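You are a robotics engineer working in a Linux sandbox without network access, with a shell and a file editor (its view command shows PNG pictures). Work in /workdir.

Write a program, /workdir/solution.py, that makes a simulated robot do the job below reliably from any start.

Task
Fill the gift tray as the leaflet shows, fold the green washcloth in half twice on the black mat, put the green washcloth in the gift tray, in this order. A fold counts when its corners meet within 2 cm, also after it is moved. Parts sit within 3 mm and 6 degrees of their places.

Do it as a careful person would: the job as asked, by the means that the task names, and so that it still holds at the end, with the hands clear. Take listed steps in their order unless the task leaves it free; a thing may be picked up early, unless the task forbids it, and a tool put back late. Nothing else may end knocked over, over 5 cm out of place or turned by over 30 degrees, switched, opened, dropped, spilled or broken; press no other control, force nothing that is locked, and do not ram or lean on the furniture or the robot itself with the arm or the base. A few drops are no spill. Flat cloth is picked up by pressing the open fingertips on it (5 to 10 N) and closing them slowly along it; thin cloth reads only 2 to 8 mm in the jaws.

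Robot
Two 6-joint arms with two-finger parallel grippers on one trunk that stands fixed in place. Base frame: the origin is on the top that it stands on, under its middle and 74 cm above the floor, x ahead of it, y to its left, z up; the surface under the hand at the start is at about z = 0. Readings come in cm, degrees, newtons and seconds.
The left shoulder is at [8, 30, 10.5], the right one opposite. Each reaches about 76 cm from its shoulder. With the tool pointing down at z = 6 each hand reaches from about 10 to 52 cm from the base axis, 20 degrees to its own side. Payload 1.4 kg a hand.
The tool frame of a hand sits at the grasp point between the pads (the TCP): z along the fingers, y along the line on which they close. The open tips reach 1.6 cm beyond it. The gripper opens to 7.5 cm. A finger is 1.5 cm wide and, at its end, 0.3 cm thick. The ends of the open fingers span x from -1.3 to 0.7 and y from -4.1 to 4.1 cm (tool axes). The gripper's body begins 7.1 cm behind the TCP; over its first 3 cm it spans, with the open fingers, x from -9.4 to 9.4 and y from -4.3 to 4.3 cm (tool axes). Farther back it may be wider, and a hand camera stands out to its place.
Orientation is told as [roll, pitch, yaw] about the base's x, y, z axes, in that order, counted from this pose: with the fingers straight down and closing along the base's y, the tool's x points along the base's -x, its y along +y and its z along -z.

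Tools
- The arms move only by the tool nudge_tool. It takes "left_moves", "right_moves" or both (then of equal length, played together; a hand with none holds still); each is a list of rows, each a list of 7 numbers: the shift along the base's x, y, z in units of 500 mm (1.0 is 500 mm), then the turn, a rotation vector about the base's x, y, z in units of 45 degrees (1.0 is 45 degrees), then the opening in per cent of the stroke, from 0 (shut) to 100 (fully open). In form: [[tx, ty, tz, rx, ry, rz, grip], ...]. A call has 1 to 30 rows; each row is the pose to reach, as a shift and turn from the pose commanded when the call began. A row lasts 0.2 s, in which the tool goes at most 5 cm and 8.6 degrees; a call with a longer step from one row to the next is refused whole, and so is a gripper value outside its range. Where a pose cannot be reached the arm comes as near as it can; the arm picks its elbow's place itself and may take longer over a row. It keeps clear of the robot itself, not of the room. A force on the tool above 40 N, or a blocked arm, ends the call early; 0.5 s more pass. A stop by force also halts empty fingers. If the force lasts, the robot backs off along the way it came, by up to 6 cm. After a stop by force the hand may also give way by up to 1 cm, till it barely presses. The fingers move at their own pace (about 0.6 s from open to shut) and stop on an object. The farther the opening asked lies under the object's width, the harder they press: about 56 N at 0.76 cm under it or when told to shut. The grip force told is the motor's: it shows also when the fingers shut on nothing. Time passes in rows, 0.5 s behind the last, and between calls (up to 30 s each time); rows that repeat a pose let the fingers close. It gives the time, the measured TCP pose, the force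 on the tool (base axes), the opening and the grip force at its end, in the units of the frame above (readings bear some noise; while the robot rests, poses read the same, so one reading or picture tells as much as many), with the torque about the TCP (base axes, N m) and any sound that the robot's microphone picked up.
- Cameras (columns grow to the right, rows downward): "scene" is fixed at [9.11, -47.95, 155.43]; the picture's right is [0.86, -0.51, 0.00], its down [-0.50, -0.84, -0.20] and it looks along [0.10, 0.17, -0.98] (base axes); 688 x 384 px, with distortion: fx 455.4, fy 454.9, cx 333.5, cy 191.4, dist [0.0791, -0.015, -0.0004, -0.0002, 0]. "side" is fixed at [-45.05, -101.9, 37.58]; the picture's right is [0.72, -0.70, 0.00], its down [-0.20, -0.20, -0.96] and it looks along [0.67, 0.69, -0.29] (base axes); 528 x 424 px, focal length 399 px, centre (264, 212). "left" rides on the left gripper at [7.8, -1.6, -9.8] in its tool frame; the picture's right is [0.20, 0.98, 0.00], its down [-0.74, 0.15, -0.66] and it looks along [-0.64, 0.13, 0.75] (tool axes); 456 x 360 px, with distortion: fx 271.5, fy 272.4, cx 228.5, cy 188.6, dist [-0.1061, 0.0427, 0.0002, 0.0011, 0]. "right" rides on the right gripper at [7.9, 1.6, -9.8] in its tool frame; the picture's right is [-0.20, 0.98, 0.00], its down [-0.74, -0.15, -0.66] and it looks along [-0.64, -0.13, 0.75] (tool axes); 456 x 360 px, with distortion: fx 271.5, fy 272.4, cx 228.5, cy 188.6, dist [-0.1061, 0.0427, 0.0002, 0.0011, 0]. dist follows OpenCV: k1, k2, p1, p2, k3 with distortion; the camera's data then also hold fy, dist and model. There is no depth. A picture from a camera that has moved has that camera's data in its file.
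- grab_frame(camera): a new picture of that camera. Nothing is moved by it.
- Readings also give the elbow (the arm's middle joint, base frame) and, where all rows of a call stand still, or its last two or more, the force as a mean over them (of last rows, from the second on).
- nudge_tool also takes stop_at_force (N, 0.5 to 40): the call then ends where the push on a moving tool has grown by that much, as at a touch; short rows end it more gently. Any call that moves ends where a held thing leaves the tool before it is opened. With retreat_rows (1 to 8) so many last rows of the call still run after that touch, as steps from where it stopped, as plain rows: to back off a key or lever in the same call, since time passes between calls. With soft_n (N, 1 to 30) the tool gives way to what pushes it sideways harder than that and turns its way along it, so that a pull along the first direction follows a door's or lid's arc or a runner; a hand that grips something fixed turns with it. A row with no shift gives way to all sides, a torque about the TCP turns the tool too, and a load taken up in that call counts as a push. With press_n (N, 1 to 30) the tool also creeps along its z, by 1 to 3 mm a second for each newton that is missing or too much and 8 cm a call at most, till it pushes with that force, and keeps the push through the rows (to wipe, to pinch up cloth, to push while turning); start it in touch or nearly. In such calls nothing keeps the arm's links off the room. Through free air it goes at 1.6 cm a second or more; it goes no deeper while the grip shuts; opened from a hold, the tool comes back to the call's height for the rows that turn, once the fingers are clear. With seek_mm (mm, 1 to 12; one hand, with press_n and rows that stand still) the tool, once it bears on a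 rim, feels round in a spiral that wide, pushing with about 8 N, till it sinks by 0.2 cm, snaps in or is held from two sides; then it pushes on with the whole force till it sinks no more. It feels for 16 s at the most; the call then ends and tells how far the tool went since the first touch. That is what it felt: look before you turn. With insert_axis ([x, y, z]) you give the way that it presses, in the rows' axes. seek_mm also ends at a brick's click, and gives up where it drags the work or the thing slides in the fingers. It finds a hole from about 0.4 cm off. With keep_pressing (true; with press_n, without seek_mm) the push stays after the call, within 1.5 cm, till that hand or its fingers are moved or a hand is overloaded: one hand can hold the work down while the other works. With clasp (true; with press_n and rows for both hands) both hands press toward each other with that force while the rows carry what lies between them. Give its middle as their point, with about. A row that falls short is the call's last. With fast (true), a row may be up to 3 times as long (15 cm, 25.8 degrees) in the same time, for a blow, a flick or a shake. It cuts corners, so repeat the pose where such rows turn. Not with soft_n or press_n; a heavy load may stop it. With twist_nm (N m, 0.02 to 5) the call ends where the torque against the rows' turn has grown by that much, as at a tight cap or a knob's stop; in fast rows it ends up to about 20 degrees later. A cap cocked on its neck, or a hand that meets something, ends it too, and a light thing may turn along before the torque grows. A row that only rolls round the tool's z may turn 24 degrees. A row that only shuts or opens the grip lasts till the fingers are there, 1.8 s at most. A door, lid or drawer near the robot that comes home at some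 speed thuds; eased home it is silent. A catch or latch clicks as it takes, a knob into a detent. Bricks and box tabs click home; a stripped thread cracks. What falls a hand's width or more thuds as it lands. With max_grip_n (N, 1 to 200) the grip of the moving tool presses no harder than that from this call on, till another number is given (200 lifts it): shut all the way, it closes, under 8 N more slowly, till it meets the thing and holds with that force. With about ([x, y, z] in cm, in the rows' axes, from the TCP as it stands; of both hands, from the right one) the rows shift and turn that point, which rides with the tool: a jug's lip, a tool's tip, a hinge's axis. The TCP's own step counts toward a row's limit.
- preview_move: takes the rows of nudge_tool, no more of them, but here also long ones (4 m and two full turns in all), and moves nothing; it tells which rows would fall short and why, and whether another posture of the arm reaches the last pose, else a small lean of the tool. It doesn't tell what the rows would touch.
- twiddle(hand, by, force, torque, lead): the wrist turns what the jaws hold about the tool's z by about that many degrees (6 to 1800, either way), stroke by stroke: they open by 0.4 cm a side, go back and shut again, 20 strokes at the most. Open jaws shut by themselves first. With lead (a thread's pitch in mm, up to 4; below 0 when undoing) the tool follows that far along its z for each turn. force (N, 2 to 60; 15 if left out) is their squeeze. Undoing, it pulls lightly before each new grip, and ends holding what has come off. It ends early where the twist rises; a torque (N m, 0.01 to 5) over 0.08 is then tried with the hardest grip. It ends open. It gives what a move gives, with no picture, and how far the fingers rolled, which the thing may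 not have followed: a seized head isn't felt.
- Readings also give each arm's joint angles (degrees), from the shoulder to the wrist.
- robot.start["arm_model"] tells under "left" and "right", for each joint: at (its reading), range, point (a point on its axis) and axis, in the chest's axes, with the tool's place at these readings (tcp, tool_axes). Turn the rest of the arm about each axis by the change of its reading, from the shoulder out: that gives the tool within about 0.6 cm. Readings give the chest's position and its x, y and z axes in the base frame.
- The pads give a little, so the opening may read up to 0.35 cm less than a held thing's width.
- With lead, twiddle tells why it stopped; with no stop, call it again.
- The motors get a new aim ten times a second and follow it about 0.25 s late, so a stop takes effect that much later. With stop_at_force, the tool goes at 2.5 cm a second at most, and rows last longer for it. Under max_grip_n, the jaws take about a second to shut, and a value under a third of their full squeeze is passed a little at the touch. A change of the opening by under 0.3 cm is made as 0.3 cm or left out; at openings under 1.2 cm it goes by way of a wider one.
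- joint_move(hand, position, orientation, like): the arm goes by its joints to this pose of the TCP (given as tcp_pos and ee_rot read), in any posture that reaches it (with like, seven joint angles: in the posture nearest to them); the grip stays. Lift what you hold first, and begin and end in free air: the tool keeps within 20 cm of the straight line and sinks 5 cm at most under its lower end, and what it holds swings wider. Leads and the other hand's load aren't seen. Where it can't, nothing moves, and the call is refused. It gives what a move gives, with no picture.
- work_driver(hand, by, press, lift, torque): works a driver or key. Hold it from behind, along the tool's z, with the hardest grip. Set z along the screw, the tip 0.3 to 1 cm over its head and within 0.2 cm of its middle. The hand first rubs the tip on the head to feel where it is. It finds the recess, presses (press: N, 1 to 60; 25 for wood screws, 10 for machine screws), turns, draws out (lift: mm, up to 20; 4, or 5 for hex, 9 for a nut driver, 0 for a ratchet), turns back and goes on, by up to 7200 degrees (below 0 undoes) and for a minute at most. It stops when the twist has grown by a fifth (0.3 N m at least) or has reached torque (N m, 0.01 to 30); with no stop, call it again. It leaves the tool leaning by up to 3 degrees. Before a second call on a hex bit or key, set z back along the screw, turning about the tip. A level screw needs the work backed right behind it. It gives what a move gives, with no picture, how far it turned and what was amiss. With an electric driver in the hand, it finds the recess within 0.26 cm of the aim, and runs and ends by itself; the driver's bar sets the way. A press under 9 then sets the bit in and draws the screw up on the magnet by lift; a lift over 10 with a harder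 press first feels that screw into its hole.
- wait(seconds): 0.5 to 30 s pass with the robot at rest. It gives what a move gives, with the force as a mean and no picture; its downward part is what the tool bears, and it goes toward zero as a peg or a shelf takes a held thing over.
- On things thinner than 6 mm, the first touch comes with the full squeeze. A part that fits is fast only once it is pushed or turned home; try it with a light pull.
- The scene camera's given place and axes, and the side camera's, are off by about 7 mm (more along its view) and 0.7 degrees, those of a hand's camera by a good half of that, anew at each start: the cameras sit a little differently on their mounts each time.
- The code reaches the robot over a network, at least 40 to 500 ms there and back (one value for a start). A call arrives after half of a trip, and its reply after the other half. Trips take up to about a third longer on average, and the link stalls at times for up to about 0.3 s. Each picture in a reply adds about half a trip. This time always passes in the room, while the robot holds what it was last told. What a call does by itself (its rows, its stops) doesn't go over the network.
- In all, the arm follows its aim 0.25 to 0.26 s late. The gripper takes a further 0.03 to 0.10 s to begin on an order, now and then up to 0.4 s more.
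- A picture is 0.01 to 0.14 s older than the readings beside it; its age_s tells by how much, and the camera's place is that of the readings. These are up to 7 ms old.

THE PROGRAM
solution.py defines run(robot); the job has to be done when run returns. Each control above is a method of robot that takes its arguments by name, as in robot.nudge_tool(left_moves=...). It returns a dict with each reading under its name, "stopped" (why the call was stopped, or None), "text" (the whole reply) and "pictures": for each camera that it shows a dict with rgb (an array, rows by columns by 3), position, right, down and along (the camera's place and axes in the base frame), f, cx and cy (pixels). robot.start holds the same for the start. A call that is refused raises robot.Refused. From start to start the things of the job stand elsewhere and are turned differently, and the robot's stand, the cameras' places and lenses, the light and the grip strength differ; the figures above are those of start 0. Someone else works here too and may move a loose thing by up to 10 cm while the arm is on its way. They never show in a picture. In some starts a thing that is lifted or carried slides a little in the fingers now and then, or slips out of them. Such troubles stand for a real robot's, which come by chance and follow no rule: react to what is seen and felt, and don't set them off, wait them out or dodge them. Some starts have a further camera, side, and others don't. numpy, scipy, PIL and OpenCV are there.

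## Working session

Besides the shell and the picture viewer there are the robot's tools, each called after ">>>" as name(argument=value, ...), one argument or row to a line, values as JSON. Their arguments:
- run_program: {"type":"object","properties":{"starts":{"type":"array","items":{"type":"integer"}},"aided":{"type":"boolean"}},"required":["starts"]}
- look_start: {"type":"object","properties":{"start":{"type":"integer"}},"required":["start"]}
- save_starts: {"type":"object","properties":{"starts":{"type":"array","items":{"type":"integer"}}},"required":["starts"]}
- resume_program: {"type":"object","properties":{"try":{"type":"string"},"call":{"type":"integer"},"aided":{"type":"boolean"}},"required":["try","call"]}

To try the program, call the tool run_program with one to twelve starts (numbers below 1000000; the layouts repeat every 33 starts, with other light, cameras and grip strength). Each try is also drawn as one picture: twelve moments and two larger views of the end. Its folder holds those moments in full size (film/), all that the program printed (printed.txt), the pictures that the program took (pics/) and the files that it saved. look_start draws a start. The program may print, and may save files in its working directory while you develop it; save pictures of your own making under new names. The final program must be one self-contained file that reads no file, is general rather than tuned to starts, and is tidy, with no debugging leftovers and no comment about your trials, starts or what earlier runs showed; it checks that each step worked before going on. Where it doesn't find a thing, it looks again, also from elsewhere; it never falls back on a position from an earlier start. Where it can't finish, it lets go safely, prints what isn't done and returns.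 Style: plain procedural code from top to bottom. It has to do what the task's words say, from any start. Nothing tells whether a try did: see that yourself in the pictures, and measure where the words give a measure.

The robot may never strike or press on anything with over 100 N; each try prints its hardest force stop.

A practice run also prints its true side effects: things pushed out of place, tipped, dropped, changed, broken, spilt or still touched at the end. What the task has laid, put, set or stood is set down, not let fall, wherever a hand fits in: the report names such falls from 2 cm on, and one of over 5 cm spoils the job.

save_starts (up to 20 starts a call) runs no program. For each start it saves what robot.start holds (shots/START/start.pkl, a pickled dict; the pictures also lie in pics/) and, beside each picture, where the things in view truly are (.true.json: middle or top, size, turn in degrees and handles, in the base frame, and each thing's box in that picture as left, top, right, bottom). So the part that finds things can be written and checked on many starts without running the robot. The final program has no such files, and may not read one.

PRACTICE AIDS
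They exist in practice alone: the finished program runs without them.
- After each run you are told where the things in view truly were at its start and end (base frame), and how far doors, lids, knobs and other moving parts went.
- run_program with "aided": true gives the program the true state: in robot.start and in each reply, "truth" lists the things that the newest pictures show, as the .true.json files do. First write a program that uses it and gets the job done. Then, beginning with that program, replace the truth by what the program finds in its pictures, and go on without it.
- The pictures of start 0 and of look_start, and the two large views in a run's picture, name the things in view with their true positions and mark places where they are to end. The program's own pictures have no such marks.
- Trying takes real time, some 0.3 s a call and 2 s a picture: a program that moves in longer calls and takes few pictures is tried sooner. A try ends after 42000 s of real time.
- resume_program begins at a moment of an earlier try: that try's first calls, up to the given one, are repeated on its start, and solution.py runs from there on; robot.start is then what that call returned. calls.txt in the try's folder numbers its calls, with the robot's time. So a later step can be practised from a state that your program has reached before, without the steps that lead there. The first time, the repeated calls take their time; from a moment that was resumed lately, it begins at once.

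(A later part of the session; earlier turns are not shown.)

>>> run_program(
  starts=[400,401,402,403,404,405,406,407,408,409,410,411],
)

```text
start 400: the program ran to its end; ended at 382 s after 224 calls; force stops 0; side effects: none; picture: runs/030_start400/film.png
truly, at the start (base frame, cm): votive glass middle [38.4, -58.1, 1.8], turned 178.0 degrees; pink votive candle middle [18.3, -58.5, 3.4], turned -116.0 degrees; votive glass middle [27.6, -54.5, 1.8], turned 91.0 degrees; cream votive candle middle [10.5, -67.3, 3.4], turned 68.0 degrees; votive glass middle [32.3, -68.3, 1.8], turned -134.0 degrees; purple votive candle middle [0.5, -45.8, 3.4], turned 48.0 degrees; votive glass middle [49.9, -64.0, 1.8], turned 133.0 degrees; blue votive candle middle [46.8, -55.6, 3.4], turned -12.0 degrees; green washcloth middle [29.9, 1.4, 0.6], its own corners [[14.9, 15.6, 0.6], [15.6, -12.5, 0.6], [44.0, -12.3, 0.6], [43.3, 15.8, 0.6]], 100% lying open; black mat top [29.8, 1.5, 0.3], turned -90.0 degrees; gift tray top [28.8, -28.4, 0.6], turned -90.0 degrees; probe thermometer middle [9.4, -80.0, 0.9], turned 0.0 degrees; jar lid middle [12.2, -88.8, 8.4], turned -150.0 degrees; candle jar middle [12.2, -88.8, 4.5], turned -150.0 degrees; gift tray middle [28.8, -32.0, 1.4], turned -90.0 degrees; copper tray middle [9.5, -89.5, 0.7], turned -88.0 degrees
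truly, at the end (base frame, cm): votive glass middle [31.7, -42.2, 3.4], turned -126.0 degrees; pink votive candle middle [19.9, -42.3, 5.5], turned -49.0 degrees; votive glass middle [37.9, -42.3, 3.4], turned 139.0 degrees; cream votive candle middle [25.7, -42.2, 5.5], turned 151.0 degrees; votive glass middle [25.8, -42.2, 3.4], turned -78.0 degrees; purple votive candle middle [31.7, -42.2, 5.5], turned 157.0 degrees; votive glass middle [19.8, -42.3, 3.4], turned 171.0 degrees; blue votive candle middle [37.9, -42.3, 5.5], turned 35.0 degrees; green washcloth middle [29.0, -27.4, 1.9], its own corners [[23.2, -34.3, 3.5], [23.4, -34.3, 0.9], [23.0, -34.8, 1.3], [23.4, -34.9, 1.9]], 26% lying open; black mat top [29.8, 1.5, 0.3], turned -90.0 degrees; gift tray top [28.8, -28.4, 0.6], turned -90.0 degrees; probe thermometer middle [9.4, -80.0, 0.9], turned 0.0 degrees; jar lid middle [12.2, -88.8, 8.4], turned -150.0 degrees; candle jar middle [12.2, -88.8, 4.5], turned -150.0 degrees; copper tray middle [9.5, -89.5, 0.7], turned -88.0 degrees; gift tray middle [28.8, -32.0, 1.4], turned -90.0 degrees
truly, parts that move: unit button slides from 0 (shut) to 1 (open) mm: -0 at the start, -0 to -0 on the way, -0 at the end; hold button slides from 0 (shut) to 1 (open) mm: -0 at the start, -0 to -0 on the way, -0 at the end; power button slides from 0 (shut) to 1 (open) mm: -0 at the start, -0 to -0 on the way, -0 at the end
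Done: the tray is filled and the folded washcloth lies in it.

start 401: the program ran to its end; ended at 440 s after 235 calls; force stops 0; side effects: none; picture: runs/030_start401/film.png
truly, at the start (base frame, cm): votive glass middle [11.6, -52.6, 1.8], turned 13.0 degrees; pink votive candle middle [46.2, -62.8, 3.4], turned 101.0 degrees; votive glass middle [7.1, -68.6, 1.8], turned 125.0 degrees; cream votive candle middle [4.0, -57.5, 3.4], turned -178.0 degrees; votive glass middle [36.8, -61.2, 1.8], turned -93.0 degrees; purple votive candle middle [43.3, -51.9, 3.4], turned -59.0 degrees; votive glass middle [28.4, -51.6, 1.8], turned -54.0 degrees; blue votive candle middle [36.7, -68.7, 3.4], turned -7.0 degrees; green washcloth middle [29.9, 1.4, 0.6], its own corners [[14.9, 15.6, 0.6], [15.6, -12.5, 0.6], [44.0, -12.3, 0.6], [43.3, 15.8, 0.6]], 100% lying open; black mat top [29.8, 1.5, 0.3], turned -90.0 degrees; gift tray top [28.8, -28.4, 0.6], turned -90.0 degrees; probe thermometer middle [9.4, -80.0, 0.9], turned 0.0 degrees; jar lid middle [12.2, -88.8, 8.4], turned -150.0 degrees; candle jar middle [12.2, -88.8, 4.5], turned -150.0 degrees; copper tray middle [9.5, -89.5, 0.7], turned -88.0 degrees; plastic beaker middle [4.9, -90.0, 3.5], turned -58.0 degrees
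truly, at the end (base frame, cm): votive glass middle [31.8, -42.4, 3.4], turned 82.0 degrees; pink votive candle middle [19.9, -42.3, 5.5], turned 140.0 degrees; votive glass middle [25.7, -42.3, 3.4], turned -155.0 degrees; cream votive candle middle [25.7, -42.2, 5.5], turned -70.0 degrees; votive glass middle [19.8, -42.3, 3.4], turned -18.0 degrees; purple votive candle middle [31.8, -42.4, 5.5], turned -29.0 degrees; votive glass middle [37.8, -42.3, 3.4], turned -11.0 degrees; blue votive candle middle [37.8, -42.3, 5.5], turned 44.0 degrees; green washcloth middle [28.9, -27.7, 2.0], its own corners [[23.5, -34.5, 3.4], [24.0, -35.2, 0.9], [23.4, -35.3, 1.6], [24.1, -35.9, 1.8]], 26% lying open; black mat top [29.8, 1.5, 0.3], turned -90.0 degrees; gift tray top [28.8, -28.4, 0.6], turned -90.0 degrees; probe thermometer middle [9.4, -80.0, 0.9], turned 0.0 degrees; jar lid middle [12.2, -88.8, 8.4], turned -150.0 degrees; candle jar middle [12.2, -88.8, 4.5], turned -150.0 degrees; copper tray middle [9.5, -89.5, 0.7], turned -88.0 degrees; plastic beaker middle [4.9, -90.0, 3.5], turned -58.0 degrees
truly, parts that move: unit button slides from 0 (shut) to 1 (open) mm: -0 at the start, -0 to -0 on the way, -0 at the end; hold button slides from 0 (shut) to 1 (open) mm: -0 at the start, -0 to -0 on the way, -0 at the end; power button slides from 0 (shut) to 1 (open) mm: -0 at the start, -0 to -0 on the way, -0 at the end
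Done: the tray is filled and the folded washcloth lies in it.

start 402: the program ran to its end; ended at 395 s after 230 calls; force stops 0; side effects: none; picture: runs/030_start402/film.png
truly, at the start (base frame, cm): votive glass middle [4.0, -52.3, 1.8], turned -139.0 degrees; pink votive candle middle [17.9, -57.4, 3.4], turned 171.0 degrees; votive glass middle [14.0, -69.7, 1.8], turned -167.0 degrees; cream votive candle middle [30.6, -65.8, 3.4], turned -22.0 degrees; votive glass middle [45.8, -52.8, 1.8], turned 134.0 degrees; purple votive candle middle [41.5, -61.1, 3.4], turned -179.0 degrees; votive glass middle [59.2, -58.8, 1.8], turned 82.0 degrees; blue votive candle middle [33.8, -53.7, 3.4], turned 147.0 degrees; green washcloth middle [29.9, 1.4, 0.6], its own corners [[14.9, 15.6, 0.6], [15.6, -12.5, 0.6], [44.0, -12.3, 0.6], [43.3, 15.8, 0.6]], 100% lying open; black mat top [29.8, 1.5, 0.3], turned -90.0 degrees; gift tray top [28.8, -28.4, 0.6], turned -90.0 degrees; probe thermometer middle [9.4, -80.0, 0.9], turned 0.0 degrees; jar lid middle [12.2, -88.8, 8.4], turned -150.0 degrees; candle jar middle [12.2, -88.8, 4.5], turned -150.0 degrees; copper tray middle [9.5, -89.5, 0.7], turned -88.0 degrees; plastic beaker middle [4.9, -90.0, 3.5], turned -58.0 degrees
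truly, at the end (base frame, cm): votive glass middle [31.8, -42.3, 3.4], turned -47.0 degrees; pink votive candle middle [19.7, -42.3, 5.5], turned -125.0 degrees; votive glass middle [37.8, -42.4, 3.4], turned -90.0 degrees; cream votive candle middle [25.8, -42.3, 5.5], turned 13.0 degrees; votive glass middle [25.8, -42.3, 3.4], turned 163.0 degrees; purple votive candle middle [31.8, -42.4, 5.5], turned -119.0 degrees; votive glass middle [19.8, -42.3, 3.4], turned 100.0 degrees; blue votive candle middle [37.8, -42.3, 5.5], turned 179.0 degrees; green washcloth middle [29.0, -27.7, 2.0], its own corners [[23.1, -34.1, 3.3], [23.9, -35.1, 0.9], [23.3, -35.0, 1.5], [23.6, -35.8, 1.7]], 26% lying open; black mat top [29.8, 1.5, 0.3], turned -90.0 degrees; gift tray top [28.8, -28.4, 0.6], turned -90.0 degrees; probe thermometer middle [9.4, -80.0, 0.9], turned 0.0 degrees; jar lid middle [12.2, -88.8, 8.4], turned -150.0 degrees; candle jar middle [12.2, -88.8, 4.5], turned -150.0 degrees; copper tray middle [9.5, -89.5, 0.7], turned -88.0 degrees; plastic beaker middle [4.9, -90.0, 3.5], turned -58.0 degrees
truly, parts that move: unit button slides from 0 (shut) to 1 (open) mm: -0 at the start, -0 to -0 on the way, -0 at the end; hold button slides from 0 (shut) to 1 (open) mm: -0 at the start, -0 to -0 on the way, -0 at the end; power button slides from 0 (shut) to 1 (open) mm: -0 at the start, -0 to -0 on the way, -0 at the end
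Done: the tray is filled and the folded washcloth lies in it.

start 403: the program ran to its end; ended at 408 s after 240 calls; force stops 0; side effects: none; picture: runs/030_start403/film.png
truly, at the start (base frame, cm): votive glass middle [7.6, -49.4, 1.8], turned 15.0 degrees; pink votive candle middle [24.3, -59.5, 3.4], turned -118.0 degrees; votive glass middle [12.1, -61.0, 1.8], turned 4.0 degrees; cream votive candle middle [12.7, -69.1, 3.4], turned -143.0 degrees; votive glass middle [36.8, -55.9, 1.8], turned 22.0 degrees; purple votive candle middle [45.4, -64.7, 3.4], turned 74.0 degrees; votive glass middle [44.8, -55.3, 1.8], turned 179.0 degrees; blue votive candle middle [32.1, -69.5, 3.4], turned -28.0 degrees; green washcloth middle [29.9, 1.4, 0.6], its own corners [[14.9, 15.6, 0.6], [15.6, -12.5, 0.6], [44.0, -12.3, 0.6], [43.3, 15.8, 0.6]], 100% lying open; black mat top [29.8, 1.5, 0.3], turned -90.0 degrees; gift tray top [28.8, -28.4, 0.6], turned -90.0 degrees; probe thermometer middle [9.4, -80.0, 0.9], turned 0.0 degrees; jar lid middle [12.2, -88.8, 8.4], turned -150.0 degrees; candle jar middle [12.2, -88.8, 4.5], turned -150.0 degrees; copper tray middle [9.5, -89.5, 0.7], turned -88.0 degrees; plastic beaker middle [4.9, -90.0, 3.5], turned -58.0 degrees
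truly, at the end (base frame, cm): votive glass middle [31.7, -42.3, 3.4], turned 98.0 degrees; pink votive candle middle [19.7, -42.2, 5.5], turned -60.0 degrees; votive glass middle [37.7, -42.3, 3.4], turned 81.0 degrees; cream votive candle middle [25.7, -42.2, 5.5], turned -50.0 degrees; votive glass middle [25.7, -42.3, 3.4], turned 63.0 degrees; purple votive candle middle [31.7, -42.3, 5.5], turned 115.0 degrees; votive glass middle [19.8, -42.3, 3.4], turned -153.0 degrees; blue votive candle middle [37.6, -42.2, 5.5], turned 29.0 degrees; green washcloth middle [29.0, -27.1, 2.0], its own corners [[23.7, -34.3, 3.5], [23.8, -34.3, 0.9], [23.9, -35.2, 1.2], [24.0, -34.9, 2.1]], 26% lying open; black mat top [29.8, 1.5, 0.3], turned -90.0 degrees; gift tray top [28.8, -28.4, 0.6], turned -90.0 degrees; probe thermometer middle [9.4, -80.0, 0.9], turned 0.0 degrees; jar lid middle [12.2, -88.8, 8.4], turned -150.0 degrees; candle jar middle [12.2, -88.8, 4.5], turned -150.0 degrees; copper tray middle [9.5, -89.5, 0.7], turned -88.0 degrees; gift tray middle [28.8, -32.0, 1.4], turned -90.0 degrees
truly, parts that move: unit button slides from 0 (shut) to 1 (open) mm: -0 at the start, -0 to -0 on the way, -0 at the end; hold button slides from 0 (shut) to 1 (open) mm: -0 at the start, -0 to -0 on the way, -0 at the end; power button slides from 0 (shut) to 1 (open) mm: -0 at the start, -0 to -0 on the way, -0 at the end; dial turns from 0 (shut) to 355 (open) degrees: 0 at the start, 0 to 0 on the way, 0 at the end
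Done: the tray is filled and the folded washcloth lies in it.

start 404: the program ran to its end; ended at 481 s after 220 calls; force stops 0; side effects: none; picture: runs/030_start404/film.png
truly, at the start (base frame, cm): votive glass middle [23.3, -69.3, 1.8], turned -24.0 degrees; pink votive candle middle [9.8, -55.6, 3.4], turned 87.0 degrees; votive glass middle [25.9, -51.5, 1.8], turned 64.0 degrees; cream votive candle middle [0.4, -43.3, 3.4], turned 121.0 degrees; votive glass middle [1.1, -61.5, 1.8], turned 84.0 degrees; purple votive candle middle [34.1, -51.8, 3.4], turned 17.0 degrees; votive glass middle [48.1, -71.1, 1.8], turned 167.0 degrees; blue votive candle middle [41.9, -56.6, 3.4], turned -45.0 degrees; green washcloth middle [29.9, 1.4, 0.6], its own corners [[14.9, 15.6, 0.6], [15.6, -12.5, 0.6], [44.0, -12.3, 0.6], [43.3, 15.8, 0.6]], 100% lying open; black mat top [29.8, 1.5, 0.3], turned -90.0 degrees; gift tray top [28.8, -28.4, 0.6], turned -90.0 degrees; probe thermometer middle [9.4, -80.0, 0.9], turned 0.0 degrees; jar lid middle [12.2, -88.8, 8.4], turned -150.0 degrees; candle jar middle [12.2, -88.8, 4.5], turned -150.0 degrees; gift tray middle [28.8, -32.0, 1.4], turned -90.0 degrees; copper tray middle [9.5, -89.5, 0.7], turned -88.0 degrees
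truly, at the end (base frame, cm): votive glass middle [37.7, -42.2, 3.4], turned 43.0 degrees; pink votive candle middle [19.8, -42.2, 5.5], turned 170.0 degrees; votive glass middle [25.7, -42.3, 3.4], turned 78.0 degrees; cream votive candle middle [25.8, -42.2, 5.5], turned -99.0 degrees; votive glass middle [31.8, -42.2, 3.4], turned -175.0 degrees; purple votive candle middle [31.7, -42.3, 5.5], turned 56.0 degrees; votive glass middle [19.7, -42.3, 3.4], turned -167.0 degrees; blue votive candle middle [37.7, -42.3, 5.5], turned -8.0 degrees; green washcloth middle [29.1, -26.9, 2.0], its own corners [[23.7, -33.7, 3.3], [24.1, -34.1, 0.9], [24.1, -35.0, 1.2], [24.3, -34.8, 2.1]], 26% lying open; black mat top [29.8, 1.5, 0.3], turned -90.0 degrees; gift tray top [28.8, -28.4, 0.6], turned -90.0 degrees; probe thermometer middle [9.4, -80.0, 0.9], turned 0.0 degrees; jar lid middle [12.2, -88.8, 8.4], turned -150.0 degrees; candle jar middle [12.2, -88.8, 4.5], turned -150.0 degrees; gift tray middle [28.8, -32.0, 1.4], turned -90.0 degrees; copper tray middle [9.5, -89.5, 0.7], turned -88.0 degrees
truly, parts that move: unit button slides from 0 (shut) to 1 (open) mm: -0 at the start, -0 to -0 on the way, -0 at the end; hold button slides from 0 (shut) to 1 (open) mm: -0 at the start, -0 to -0 on the way, -0 at the end; power button slides from 0 (shut) to 1 (open) mm: -0 at the start, -0 to -0 on the way, -0 at the end
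Done: the tray is filled and the folded washcloth lies in it.

start 405: the program ran to its end; ended at 468 s after 241 calls; force stops 0; side effects: none; picture: runs/030_start405/film.png
truly, at the start (base frame, cm): votive glass middle [5.9, -63.2, 1.8], turned -97.0 degrees; pink votive candle middle [30.2, -59.1, 3.4], turned -178.0 degrees; votive glass middle [33.0, -66.5, 1.8], turned -140.0 degrees; cream votive candle middle [4.7, -43.1, 3.4], turned -55.0 degrees; votive glass middle [2.0, -52.2, 1.8], turned 96.0 degrees; purple votive candle middle [40.8, -68.4, 3.4], turned -91.0 degrees; votive glass middle [45.3, -53.0, 1.8], turned 72.0 degrees; blue votive candle middle [17.1, -56.5, 3.4], turned 179.0 degrees; green washcloth middle [29.9, 1.4, 0.6], its own corners [[14.9, 15.6, 0.6], [15.6, -12.5, 0.6], [44.0, -12.3, 0.6], [43.3, 15.8, 0.6]], 100% lying open; black mat top [29.8, 1.5, 0.3], turned -90.0 degrees; gift tray top [28.8, -28.4, 0.6], turned -90.0 degrees; gift tray middle [28.8, -32.0, 1.4], turned -90.0 degrees; leaflet middle [56.7, -25.0, 13.3], turned -90.0 degrees; candle lid middle [72.8, -39.0, 8.2], turned 110.0 degrees; finished candle middle [72.8, -39.0, 4.3], turned 110.0 degrees; waxed wick middle [72.0, -55.9, 6.5], turned 90.0 degrees
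truly, at the end (base frame, cm): votive glass middle [37.8, -42.2, 3.4], turned -7.0 degrees; pink votive candle middle [19.7, -42.2, 5.5], turned -128.0 degrees; votive glass middle [19.7, -42.3, 3.4], turned -119.0 degrees; cream votive candle middle [25.9, -42.4, 5.5], turned 67.0 degrees; votive glass middle [31.7, -42.3, 3.4], turned -166.0 degrees; purple votive candle middle [31.7, -42.2, 5.5], turned -45.0 degrees; votive glass middle [25.8, -42.3, 3.4], turned 102.0 degrees; blue votive candle middle [37.8, -42.3, 5.5], turned -114.0 degrees; green washcloth middle [29.1, -27.1, 2.1], its own corners [[23.8, -34.1, 3.7], [23.8, -34.1, 0.9], [23.3, -35.0, 1.2], [24.0, -34.8, 1.8]], 26% lying open; black mat top [29.8, 1.5, 0.3], turned -90.0 degrees; gift tray top [28.8, -28.4, 0.6], turned -90.0 degrees; gift tray middle [28.8, -32.0, 1.4], turned -90.0 degrees; leaflet middle [56.7, -25.0, 13.3], turned -90.0 degrees; candle lid middle [72.8, -39.0, 8.2], turned 110.0 degrees; finished candle middle [72.8, -39.0, 4.3], turned 110.0 degrees; waxed wick middle [72.0, -55.9, 6.5], turned 90.0 degrees
truly, parts that move: unit button slides from 0 (shut) to 1 (open) mm: -0 at the start, -0 to -0 on the way, -0 at the end; hold button slides from 0 (shut) to 1 (open) mm: -0 at the start, -0 to -0 on the way, -0 at the end; power button slides from 0 (shut) to 1 (open) mm: -0 at the start, -0 to -0 on the way, -0 at the end
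Done: the tray is filled and the folded washcloth lies in it.

start 406: the program ran to its end; ended at 413 s after 246 calls; force stops 0; side effects: none; picture: runs/030_start406/film.png
truly, at the start (base frame, cm): votive glass middle [20.8, -64.0, 1.8], turned 147.0 degrees; pink votive candle middle [41.6, -61.8, 3.4], turned -100.0 degrees; votive glass middle [16.6, -54.9, 1.8], turned -114.0 degrees; cream votive candle middle [6.9, -48.9, 3.4], turned 20.0 degrees; votive glass middle [30.2, -51.2, 1.8], turned -49.0 degrees; purple votive candle middle [63.3, -56.8, 3.4], turned 91.0 degrees; votive glass middle [47.2, -53.3, 1.8], turned -33.0 degrees; blue votive candle middle [32.9, -65.4, 3.4], turned 155.0 degrees; green washcloth middle [29.9, 1.4, 0.6], its own corners [[14.9, 15.6, 0.6], [15.6, -12.5, 0.6], [44.0, -12.3, 0.6], [43.3, 15.8, 0.6]], 100% lying open; black mat top [29.8, 1.5, 0.3], turned -90.0 degrees; gift tray top [28.8, -28.4, 0.6], turned -90.0 degrees; probe thermometer middle [9.4, -80.0, 0.9], turned 0.0 degrees; jar lid middle [12.2, -88.8, 8.4], turned -150.0 degrees; candle jar middle [12.2, -88.8, 4.5], turned -150.0 degrees; copper tray middle [9.5, -89.5, 0.7], turned -88.0 degrees; plastic beaker middle [4.9, -90.0, 3.5], turned -58.0 degrees
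truly, at the end (base frame, cm): votive glass middle [37.8, -42.3, 3.4], turned -146.0 degrees; pink votive candle middle [19.8, -42.2, 5.5], turned -58.0 degrees; votive glass middle [31.8, -42.3, 3.4], turned -47.0 degrees; cream votive candle middle [25.7, -42.3, 5.5], turned 106.0 degrees; votive glass middle [25.8, -42.3, 3.4], turned -8.0 degrees; purple votive candle middle [31.7, -42.3, 5.5], turned 101.0 degrees; votive glass middle [19.8, -42.3, 3.4], turned -3.0 degrees; blue votive candle middle [37.7, -42.3, 5.5], turned -151.0 degrees; green washcloth middle [28.8, -27.6, 1.9], its own corners [[23.4, -34.3, 3.5], [23.2, -34.9, 0.9], [22.8, -34.7, 1.6], [24.0, -35.7, 1.5]], 27% lying open; black mat top [29.8, 1.5, 0.3], turned -90.0 degrees; gift tray top [28.8, -28.4, 0.6], turned -90.0 degrees; probe thermometer middle [9.4, -80.0, 0.9], turned 0.0 degrees; jar lid middle [12.2, -88.8, 8.4], turned -150.0 degrees; candle jar middle [12.2, -88.8, 4.5], turned -150.0 degrees; copper tray middle [9.5, -89.5, 0.7], turned -88.0 degrees; gift tray middle [28.8, -32.0, 1.4], turned -90.0 degrees
truly, parts that move: unit button slides from 0 (shut) to 1 (open) mm: -0 at the start, -0 to -0 on the way, -0 at the end; hold button slides from 0 (shut) to 1 (open) mm: -0 at the start, -0 to -0 on the way, -0 at the end; power button slides from 0 (shut) to 1 (open) mm: -0 at the start, -0 to -0 on the way, -0 at the end
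Done: the tray is filled and the folded washcloth lies in it.

start 407: the program ran to its end; ended at 489 s after 248 calls; force stops 0; side effects: none; picture: runs/030_start407/film.png
truly, at the start (base frame, cm): votive glass middle [45.0, -70.2, 1.8], turned -4.0 degrees; pink votive candle middle [39.4, -58.7, 3.4], turned -59.0 degrees; votive glass middle [5.5, -47.8, 1.8], turned -130.0 degrees; cream votive candle middle [37.5, -51.3, 3.4], turned 83.0 degrees; votive glass middle [15.1, -52.8, 1.8], turned -149.0 degrees; purple votive candle middle [30.7, -61.0, 3.4], turned 167.0 degrees; votive glass middle [28.1, -71.2, 1.8], turned -75.0 degrees; blue votive candle middle [11.9, -64.5, 3.4], turned 26.0 degrees; green washcloth middle [30.2, 0.7, 0.6], its own corners [[14.9, 14.6, 0.6], [16.2, -13.5, 0.6], [44.6, -12.7, 0.6], [43.3, 15.4, 0.6]], 100% lying open; black mat top [29.8, 1.5, 0.3], turned -90.0 degrees; gift tray top [28.8, -28.4, 0.6], turned -90.0 degrees; probe thermometer middle [9.4, -80.0, 0.9], turned 0.0 degrees; jar lid middle [12.2, -88.8, 8.4], turned -150.0 degrees; candle jar middle [12.2, -88.8, 4.5], turned -150.0 degrees; gift tray middle [28.8, -32.0, 1.4], turned -90.0 degrees; copper tray middle [9.5, -89.5, 0.7], turned -88.0 degrees
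truly, at the end (base frame, cm): pink votive candle middle [19.9, -42.4, 5.5], turned -18.0 degrees; votive glass middle [31.9, -42.3, 3.4], turned -36.0 degrees; cream votive candle middle [25.9, -42.4, 5.5], turned 118.0 degrees; votive glass middle [37.8, -42.3, 3.4], turned -79.0 degrees; purple votive candle middle [31.9, -42.3, 5.5], turned -141.0 degrees; votive glass middle [25.8, -42.3, 3.4], turned -12.0 degrees; blue votive candle middle [37.8, -42.2, 5.5], turned 107.0 degrees; green washcloth middle [29.2, -26.9, 2.0], its own corners [[24.0, -34.2, 3.3], [24.2, -34.4, 0.9], [23.8, -34.8, 1.4], [24.9, -35.0, 1.8]], 26% lying open; black mat top [29.8, 1.5, 0.3], turned -90.0 degrees; gift tray top [28.8, -28.4, 0.6], turned -90.0 degrees; probe thermometer middle [9.4, -80.0, 0.9], turned 0.0 degrees; jar lid middle [12.2, -88.8, 8.4], turned -150.0 degrees; candle jar middle [12.2, -88.8, 4.5], turned -150.0 degrees; copper tray middle [9.5, -89.5, 0.7], turned -88.0 degrees; gift tray middle [28.8, -32.0, 1.4], turned -90.0 degrees; plastic beaker middle [4.9, -90.0, 3.5], turned -58.0 degrees
truly, parts that move: unit button slides from 0 (shut) to 1 (open) mm: -0 at the start, -0 to -0 on the way, -0 at the end; hold button slides from 0 (shut) to 1 (open) mm: -0 at the start, -0 to -0 on the way, -0 at the end; power button slides from 0 (shut) to 1 (open) mm: -0 at the start, -0 to -0 on the way, -0 at the end
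Done: the tray is filled and the folded washcloth lies in it.

start 408: the program ran to its end; ended at 498 s after 342 calls; force stops 0; side effects: none; picture: runs/030_start408/film.png
truly, at the start (base frame, cm): votive glass middle [33.2, -68.7, 1.8], turned 73.0 degrees; pink votive candle middle [35.1, -57.0, 3.4], turned 92.0 degrees; votive glass middle [9.2, -55.7, 1.8], turned -161.0 degrees; cream votive candle middle [10.8, -66.2, 3.4], turned -68.0 degrees; votive glass middle [52.0, -59.1, 1.8], turned -170.0 degrees; purple votive candle middle [57.1, -51.0, 3.4], turned -74.0 degrees; votive glass middle [43.8, -52.1, 1.8], turned 131.0 degrees; blue votive candle middle [18.9, -55.1, 3.4], turned 35.0 degrees; green washcloth middle [29.9, 1.4, 0.6], its own corners [[14.9, 15.6, 0.6], [15.6, -12.5, 0.6], [44.0, -12.3, 0.6], [43.3, 15.8, 0.6]], 100% lying open; black mat top [29.8, 1.5, 0.3], turned -90.0 degrees; gift tray top [28.8, -28.4, 0.6], turned -90.0 degrees; probe thermometer middle [9.4, -80.0, 0.9], turned 0.0 degrees; jar lid middle [12.2, -88.8, 8.4], turned -150.0 degrees; candle jar middle [12.2, -88.8, 4.5], turned -150.0 degrees; copper tray middle [9.5, -89.5, 0.7], turned -88.0 degrees; plastic beaker middle [4.9, -90.0, 3.5], turned -58.0 degrees
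truly, at the end (base frame, cm): votive glass middle [25.8, -42.3, 3.4], turned 127.0 degrees; pink votive candle middle [35.1, -57.0, 3.4], turned 92.0 degrees; votive glass middle [37.8, -42.2, 3.4], turned -77.0 degrees; cream votive candle middle [10.8, -66.2, 3.4], turned -68.0 degrees; votive glass middle [19.8, -42.3, 3.4], turned -140.0 degrees; purple votive candle middle [57.1, -51.0, 3.4], turned -74.0 degrees; votive glass middle [31.9, -42.4, 3.4], turned 161.0 degrees; blue votive candle middle [37.7, -42.2, 5.5], turned 101.0 degrees; green washcloth middle [29.9, 1.4, 0.6], its own corners [[14.9, 15.6, 0.6], [15.6, -12.5, 0.6], [44.0, -12.3, 0.6], [43.3, 15.8, 0.6]], 100% lying open; black mat top [29.8, 1.5, 0.3], turned -90.0 degrees; gift tray top [28.8, -28.4, 0.6], turned -90.0 degrees; probe thermometer middle [9.4, -80.0, 0.9], turned 0.0 degrees; jar lid middle [12.2, -88.8, 8.4], turned -150.0 degrees; candle jar middle [12.2, -88.8, 4.5], turned -150.0 degrees; copper tray middle [9.5, -89.5, 0.7], turned -88.0 degrees; gift tray middle [28.8, -32.0, 1.4], turned -90.0 degrees
truly, parts that move: unit button slides from 0 (shut) to 1 (open) mm: -0 at the start, -0 to -0 on the way, -0 at the end; hold button slides from 0 (shut) to 1 (open) mm: -0 at the start, -0 to -0 on the way, -0 at the end; power button slides from 0 (shut) to 1 (open) mm: -0 at the start, -0 to -0 on the way, -0 at the end
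Not done: fill the gift tray, fold the washcloth, fold it again, put it in the tray (the purple is not in its place).

start 409: the program ran to its end; ended at 410 s after 214 calls; force stops 0; side effects: none; picture: runs/030_start409/film.png
truly, at the start (base frame, cm): votive glass middle [11.4, -13.8, 1.8], turned 115.0 degrees; pink votive candle middle [21.2, -30.0, 3.4], turned 126.0 degrees; votive glass middle [27.4, -20.6, 1.8], turned 86.0 degrees; cream votive candle middle [40.4, -20.9, 3.4], turned -73.0 degrees; votive glass middle [54.9, -22.4, 1.8], turned 16.0 degrees; purple votive candle middle [33.2, -41.9, 3.4], turned 178.0 degrees; votive glass middle [31.2, -30.9, 1.8], turned 52.0 degrees; blue votive candle middle [22.0, -37.7, 3.4], turned 178.0 degrees; green washcloth middle [29.9, 31.4, 0.6], its own corners [[14.9, 45.6, 0.6], [15.6, 17.5, 0.6], [44.0, 17.7, 0.6], [43.3, 45.8, 0.6]], 100% lying open; black mat top [29.8, 31.5, 0.3], turned -90.0 degrees; gift tray top [28.8, 1.6, 0.6], turned -90.0 degrees; leaflet middle [56.3, 6.6, 13.3], turned -91.0 degrees; gift tray middle [28.8, -2.0, 1.4], turned -90.0 degrees; waxed wick middle [72.0, -30.7, 6.5], turned 90.0 degrees; waxed wick middle [72.0, -25.9, 6.5], turned 90.0 degrees; waxed wick middle [72.0, -35.5, 6.5], turned 90.0 degrees
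truly, at the end (base frame, cm): votive glass middle [31.7, -12.3, 3.4], turned 58.0 degrees; pink votive candle middle [19.7, -12.4, 5.5], turned 143.0 degrees; votive glass middle [19.7, -12.3, 3.4], turned 18.0 degrees; cream votive candle middle [25.7, -12.4, 5.5], turned -88.0 degrees; votive glass middle [25.7, -12.3, 3.4], turned 7.0 degrees; purple votive candle middle [31.7, -12.4, 5.5], turned -145.0 degrees; votive glass middle [37.7, -12.3, 3.4], turned 55.0 degrees; blue votive candle middle [37.7, -12.3, 5.5], turned -157.0 degrees; green washcloth middle [29.6, 3.0, 2.0], its own corners [[24.4, -4.2, 3.1], [23.9, -4.5, 0.9], [24.0, -4.4, 1.7], [24.4, -4.5, 2.3]], 26% lying open; black mat top [29.8, 31.5, 0.3], turned -90.0 degrees; gift tray top [28.8, 1.6, 0.6], turned -90.0 degrees; gift tray middle [28.8, -2.0, 1.4], turned -90.0 degrees; leaflet middle [56.3, 6.6, 13.3], turned -91.0 degrees; waxed wick middle [72.0, -30.7, 6.5], turned 90.0 degrees; waxed wick middle [72.0, -25.9, 6.5], turned 90.0 degrees; waxed wick middle [72.0, -35.5, 6.5], turned 90.0 degrees
truly, parts that move: power button slides from 0 (shut) to 1 (open) mm: -0 at the start, -0 to -0 on the way, -0 at the end; unit button slides from 0 (shut) to 1 (open) mm: -0 at the start, -0 to -0 on the way, -0 at the end; hold button slides from 0 (shut) to 1 (open) mm: -0 at the start, -0 to -0 on the way, -0 at the end
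Done: the tray is filled and the folded washcloth lies in it.

start 410: the program ran to its end; ended at 507 s after 247 calls; force stops 0; side effects: none; picture: runs/030_start410/film.png
truly, at the start (base frame, cm): votive glass middle [27.6, -71.9, 1.8], turned -5.0 degrees; pink votive candle middle [13.2, -56.8, 3.4], turned -3.0 degrees; votive glass middle [20.9, -61.3, 1.8], turned 79.0 degrees; cream votive candle middle [55.8, -54.8, 3.4], turned -159.0 degrees; votive glass middle [22.1, -52.6, 1.8], turned 134.0 degrees; purple votive candle middle [40.2, -62.1, 3.4], turned -21.0 degrees; votive glass middle [30.7, -54.0, 1.8], turned 100.0 degrees; blue votive candle middle [39.3, -53.4, 3.4], turned 31.0 degrees; green washcloth middle [29.9, 1.4, 0.6], its own corners [[14.9, 15.6, 0.6], [15.6, -12.5, 0.6], [44.0, -12.3, 0.6], [43.3, 15.8, 0.6]], 100% lying open; black mat top [29.8, 1.5, 0.3], turned -90.0 degrees; gift tray top [28.8, -28.4, 0.6], turned -90.0 degrees; probe thermometer middle [9.4, -80.0, 0.9], turned 0.0 degrees; jar lid middle [12.2, -88.8, 8.4], turned -150.0 degrees; candle jar middle [12.2, -88.8, 4.5], turned -150.0 degrees; gift tray middle [28.8, -32.0, 1.4], turned -90.0 degrees; copper tray middle [9.5, -89.5, 0.7], turned -88.0 degrees
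truly, at the end (base frame, cm): votive glass middle [25.8, -42.4, 3.4], turned 58.0 degrees; pink votive candle middle [19.8, -42.3, 5.5], turned 74.0 degrees; votive glass middle [37.8, -42.3, 3.4], turned 144.0 degrees; cream votive candle middle [25.8, -42.3, 5.5], turned -129.0 degrees; votive glass middle [31.8, -42.3, 3.4], turned -169.0 degrees; purple votive candle middle [31.7, -42.3, 5.5], turned 23.0 degrees; votive glass middle [19.8, -42.2, 3.4], turned 170.0 degrees; blue votive candle middle [37.9, -42.2, 5.5], turned 67.0 degrees; green washcloth middle [28.9, -27.3, 2.0], its own corners [[23.6, -34.3, 3.4], [23.9, -34.6, 0.9], [23.5, -35.2, 1.3], [24.2, -35.3, 1.8]], 27% lying open; black mat top [29.8, 1.5, 0.3], turned -90.0 degrees; gift tray top [28.8, -28.4, 0.6], turned -90.0 degrees; probe thermometer middle [9.4, -80.0, 0.9], turned 0.0 degrees; jar lid middle [12.2, -88.8, 8.4], turned -150.0 degrees; candle jar middle [12.2, -88.8, 4.5], turned -150.0 degrees; copper tray middle [9.5, -89.5, 0.7], turned -88.0 degrees; gift tray middle [28.8, -32.0, 1.4], turned -90.0 degrees
truly, parts that move: unit button slides from 0 (shut) to 1 (open) mm: -0 at the start, -0 to -0 on the way, -0 at the end; hold button slides from 0 (shut) to 1 (open) mm: -0 at the start, -0 to -0 on the way, -0 at the end; power button slides from 0 (shut) to 1 (open) mm: -0 at the start, -0 to -0 on the way, -0 at the end
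Done: the tray is filled and the folded washcloth lies in it.

start 411: the program ran to its end; ended at 395 s after 232 calls; force stops 0; side effects: none; picture: runs/030_start411/film.png
truly, at the start (base frame, cm): votive glass middle [5.2, -51.2, 1.8], turned -110.0 degrees; pink votive candle middle [14.6, -66.6, 3.4], turned -71.0 degrees; votive glass middle [25.5, -71.1, 1.8], turned -21.0 degrees; cream votive candle middle [26.3, -60.2, 3.4], turned -26.0 degrees; votive glass middle [31.2, -52.8, 1.8], turned -174.0 degrees; purple votive candle middle [35.2, -70.6, 3.4], turned 126.0 degrees; votive glass middle [48.1, -53.2, 1.8], turned 24.0 degrees; blue votive candle middle [4.1, -43.0, 3.4], turned -138.0 degrees; green washcloth middle [29.9, 1.4, 0.6], its own corners [[14.9, 15.6, 0.6], [15.6, -12.5, 0.6], [44.0, -12.3, 0.6], [43.3, 15.8, 0.6]], 100% lying open; black mat top [29.8, 1.5, 0.3], turned -90.0 degrees; gift tray top [28.8, -28.4, 0.6], turned -90.0 degrees; gift tray middle [28.8, -32.0, 1.4], turned -90.0 degrees; leaflet middle [56.7, -25.0, 13.3], turned -90.0 degrees; candle lid middle [72.8, -39.0, 8.2], turned 110.0 degrees; finished candle middle [72.8, -39.0, 4.3], turned 110.0 degrees; waxed wick middle [72.0, -55.9, 6.5], turned 90.0 degrees
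truly, at the end (base frame, cm): votive glass middle [31.8, -42.4, 3.4], turned -19.0 degrees; pink votive candle middle [19.8, -42.2, 5.5], turned 6.0 degrees; votive glass middle [25.7, -42.3, 3.4], turned 44.0 degrees; cream votive candle middle [25.7, -42.3, 5.5], turned 30.0 degrees; votive glass middle [37.8, -42.2, 3.4], turned -132.0 degrees; purple votive candle middle [31.8, -42.4, 5.5], turned 171.0 degrees; votive glass middle [19.8, -42.3, 3.4], turned 53.0 degrees; blue votive candle middle [37.7, -42.2, 5.5], turned -14.0 degrees; green washcloth middle [29.2, -27.3, 2.0], its own corners [[23.2, -34.1, 3.4], [23.5, -34.0, 0.9], [23.1, -34.6, 1.4], [23.1, -34.5, 2.0]], 26% lying open; black mat top [29.8, 1.5, 0.3], turned -90.0 degrees; gift tray top [28.8, -28.4, 0.6], turned -90.0 degrees; gift tray middle [28.8, -32.0, 1.4], turned -90.0 degrees; leaflet middle [56.7, -25.0, 13.3], turned -90.0 degrees; candle lid middle [72.8, -39.0, 8.2], turned 110.0 degrees; finished candle middle [72.8, -39.0, 4.3], turned 110.0 degrees; waxed wick middle [72.0, -55.9, 6.5], turned 90.0 degrees
truly, parts that move: unit button slides from 0 (shut) to 1 (open) mm: -0 at the start, -0 to -0 on the way, -0 at the end; hold button slides from 0 (shut) to 1 (open) mm: -0 at the start, -0 to -0 on the way, -0 at the end; power button slides from 0 (shut) to 1 (open) mm: -0 at the start, -0 to -0 on the way, -0 at the end
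Done: the tray is filled and the folded washcloth lies in it.
```

```bash
cd /workdir; ls; ls runs | tail -20; ls runs/030_start408 runs/030_start408/film; cat runs/030_start408/printed.txt
```

```text
__pycache__
all.txt
build.sh
c35.pkl
c38.pkl
cal.pkl
cal2.pkl
cs.py
cv.py
e1.py
ed.py
fallen016.pkl
final_v1.py
final_v2.py
fits016.pkl
geo.py
layouts.pkl
lint.py
mont.py
mv.py
o1.txt
o2.txt
off.py
pics
rp.py
runs
shots
sm.py
sm2.py
sm3.py
sm4.py
sm5.py
sm6.py
sm7.py
solution.py
src
src_bak_028
src_bak_ctx10
src_bak_ctx11
src_bak_ctx6
src_bak_ctx7
src_bak_v2
start0
t1.py
t10.py
t11.py
t12.py
t13.py
t14.py
t15.py
t16.py
t17.py
t18.py
t19.py
t2.py
t20.py
t21.py
t22.py
t23.py
t24.py
t25.py
t26.py
t27.py
t28.py
t29.py
t3.py
t30.py
t31.py
t32.py
t33.py
t34.py
t35.py
t36.py
t37.py
t38.py
t39.py
t4.py
t40.py
t41.py
t42.py
t43.py
t44.py
t45.py
t46.py
t47.py
t48.py
t49.py
t5.py
t50.py
t51.py
t52.py
t53.py
t54.py
t55.py
t56.py
t57.py
t58.py
t59.py
t6.py
t60.py
t61.py
t62.py
t63.py
t64.py
t65.py
t66.py
t67.py
t68.py
t69.py
t7.py
t70.py
t71.py
t72.py
t73.py
t74.py
t75.py
t8.py
t80.py
t9.py
up.py
v
029_start205
029_start217
029_start244
029_start250
029_start255
029_start277
029_start283
029_start354
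030_start400
030_start401
030_start402
030_start403
030_start404
030_start405
030_start406
030_start407
030_start408
030_start409
030_start410
030_start411
runs/030_start408:
calls.txt
film
film.png
pics
printed.txt
solution.py

runs/030_start408/film:
00_0s.png
01_28s.png
02_50s.png
03_78s.png
04_109s.png
05_137s.png
06_168s.png
07_215s.png
08_276s.png
09_345s.png
10_408s.png
11_498s.png
Not done: fill the gift tray, fold the washcloth, fold it again, put it in the tray (the purple is not in its place).
```

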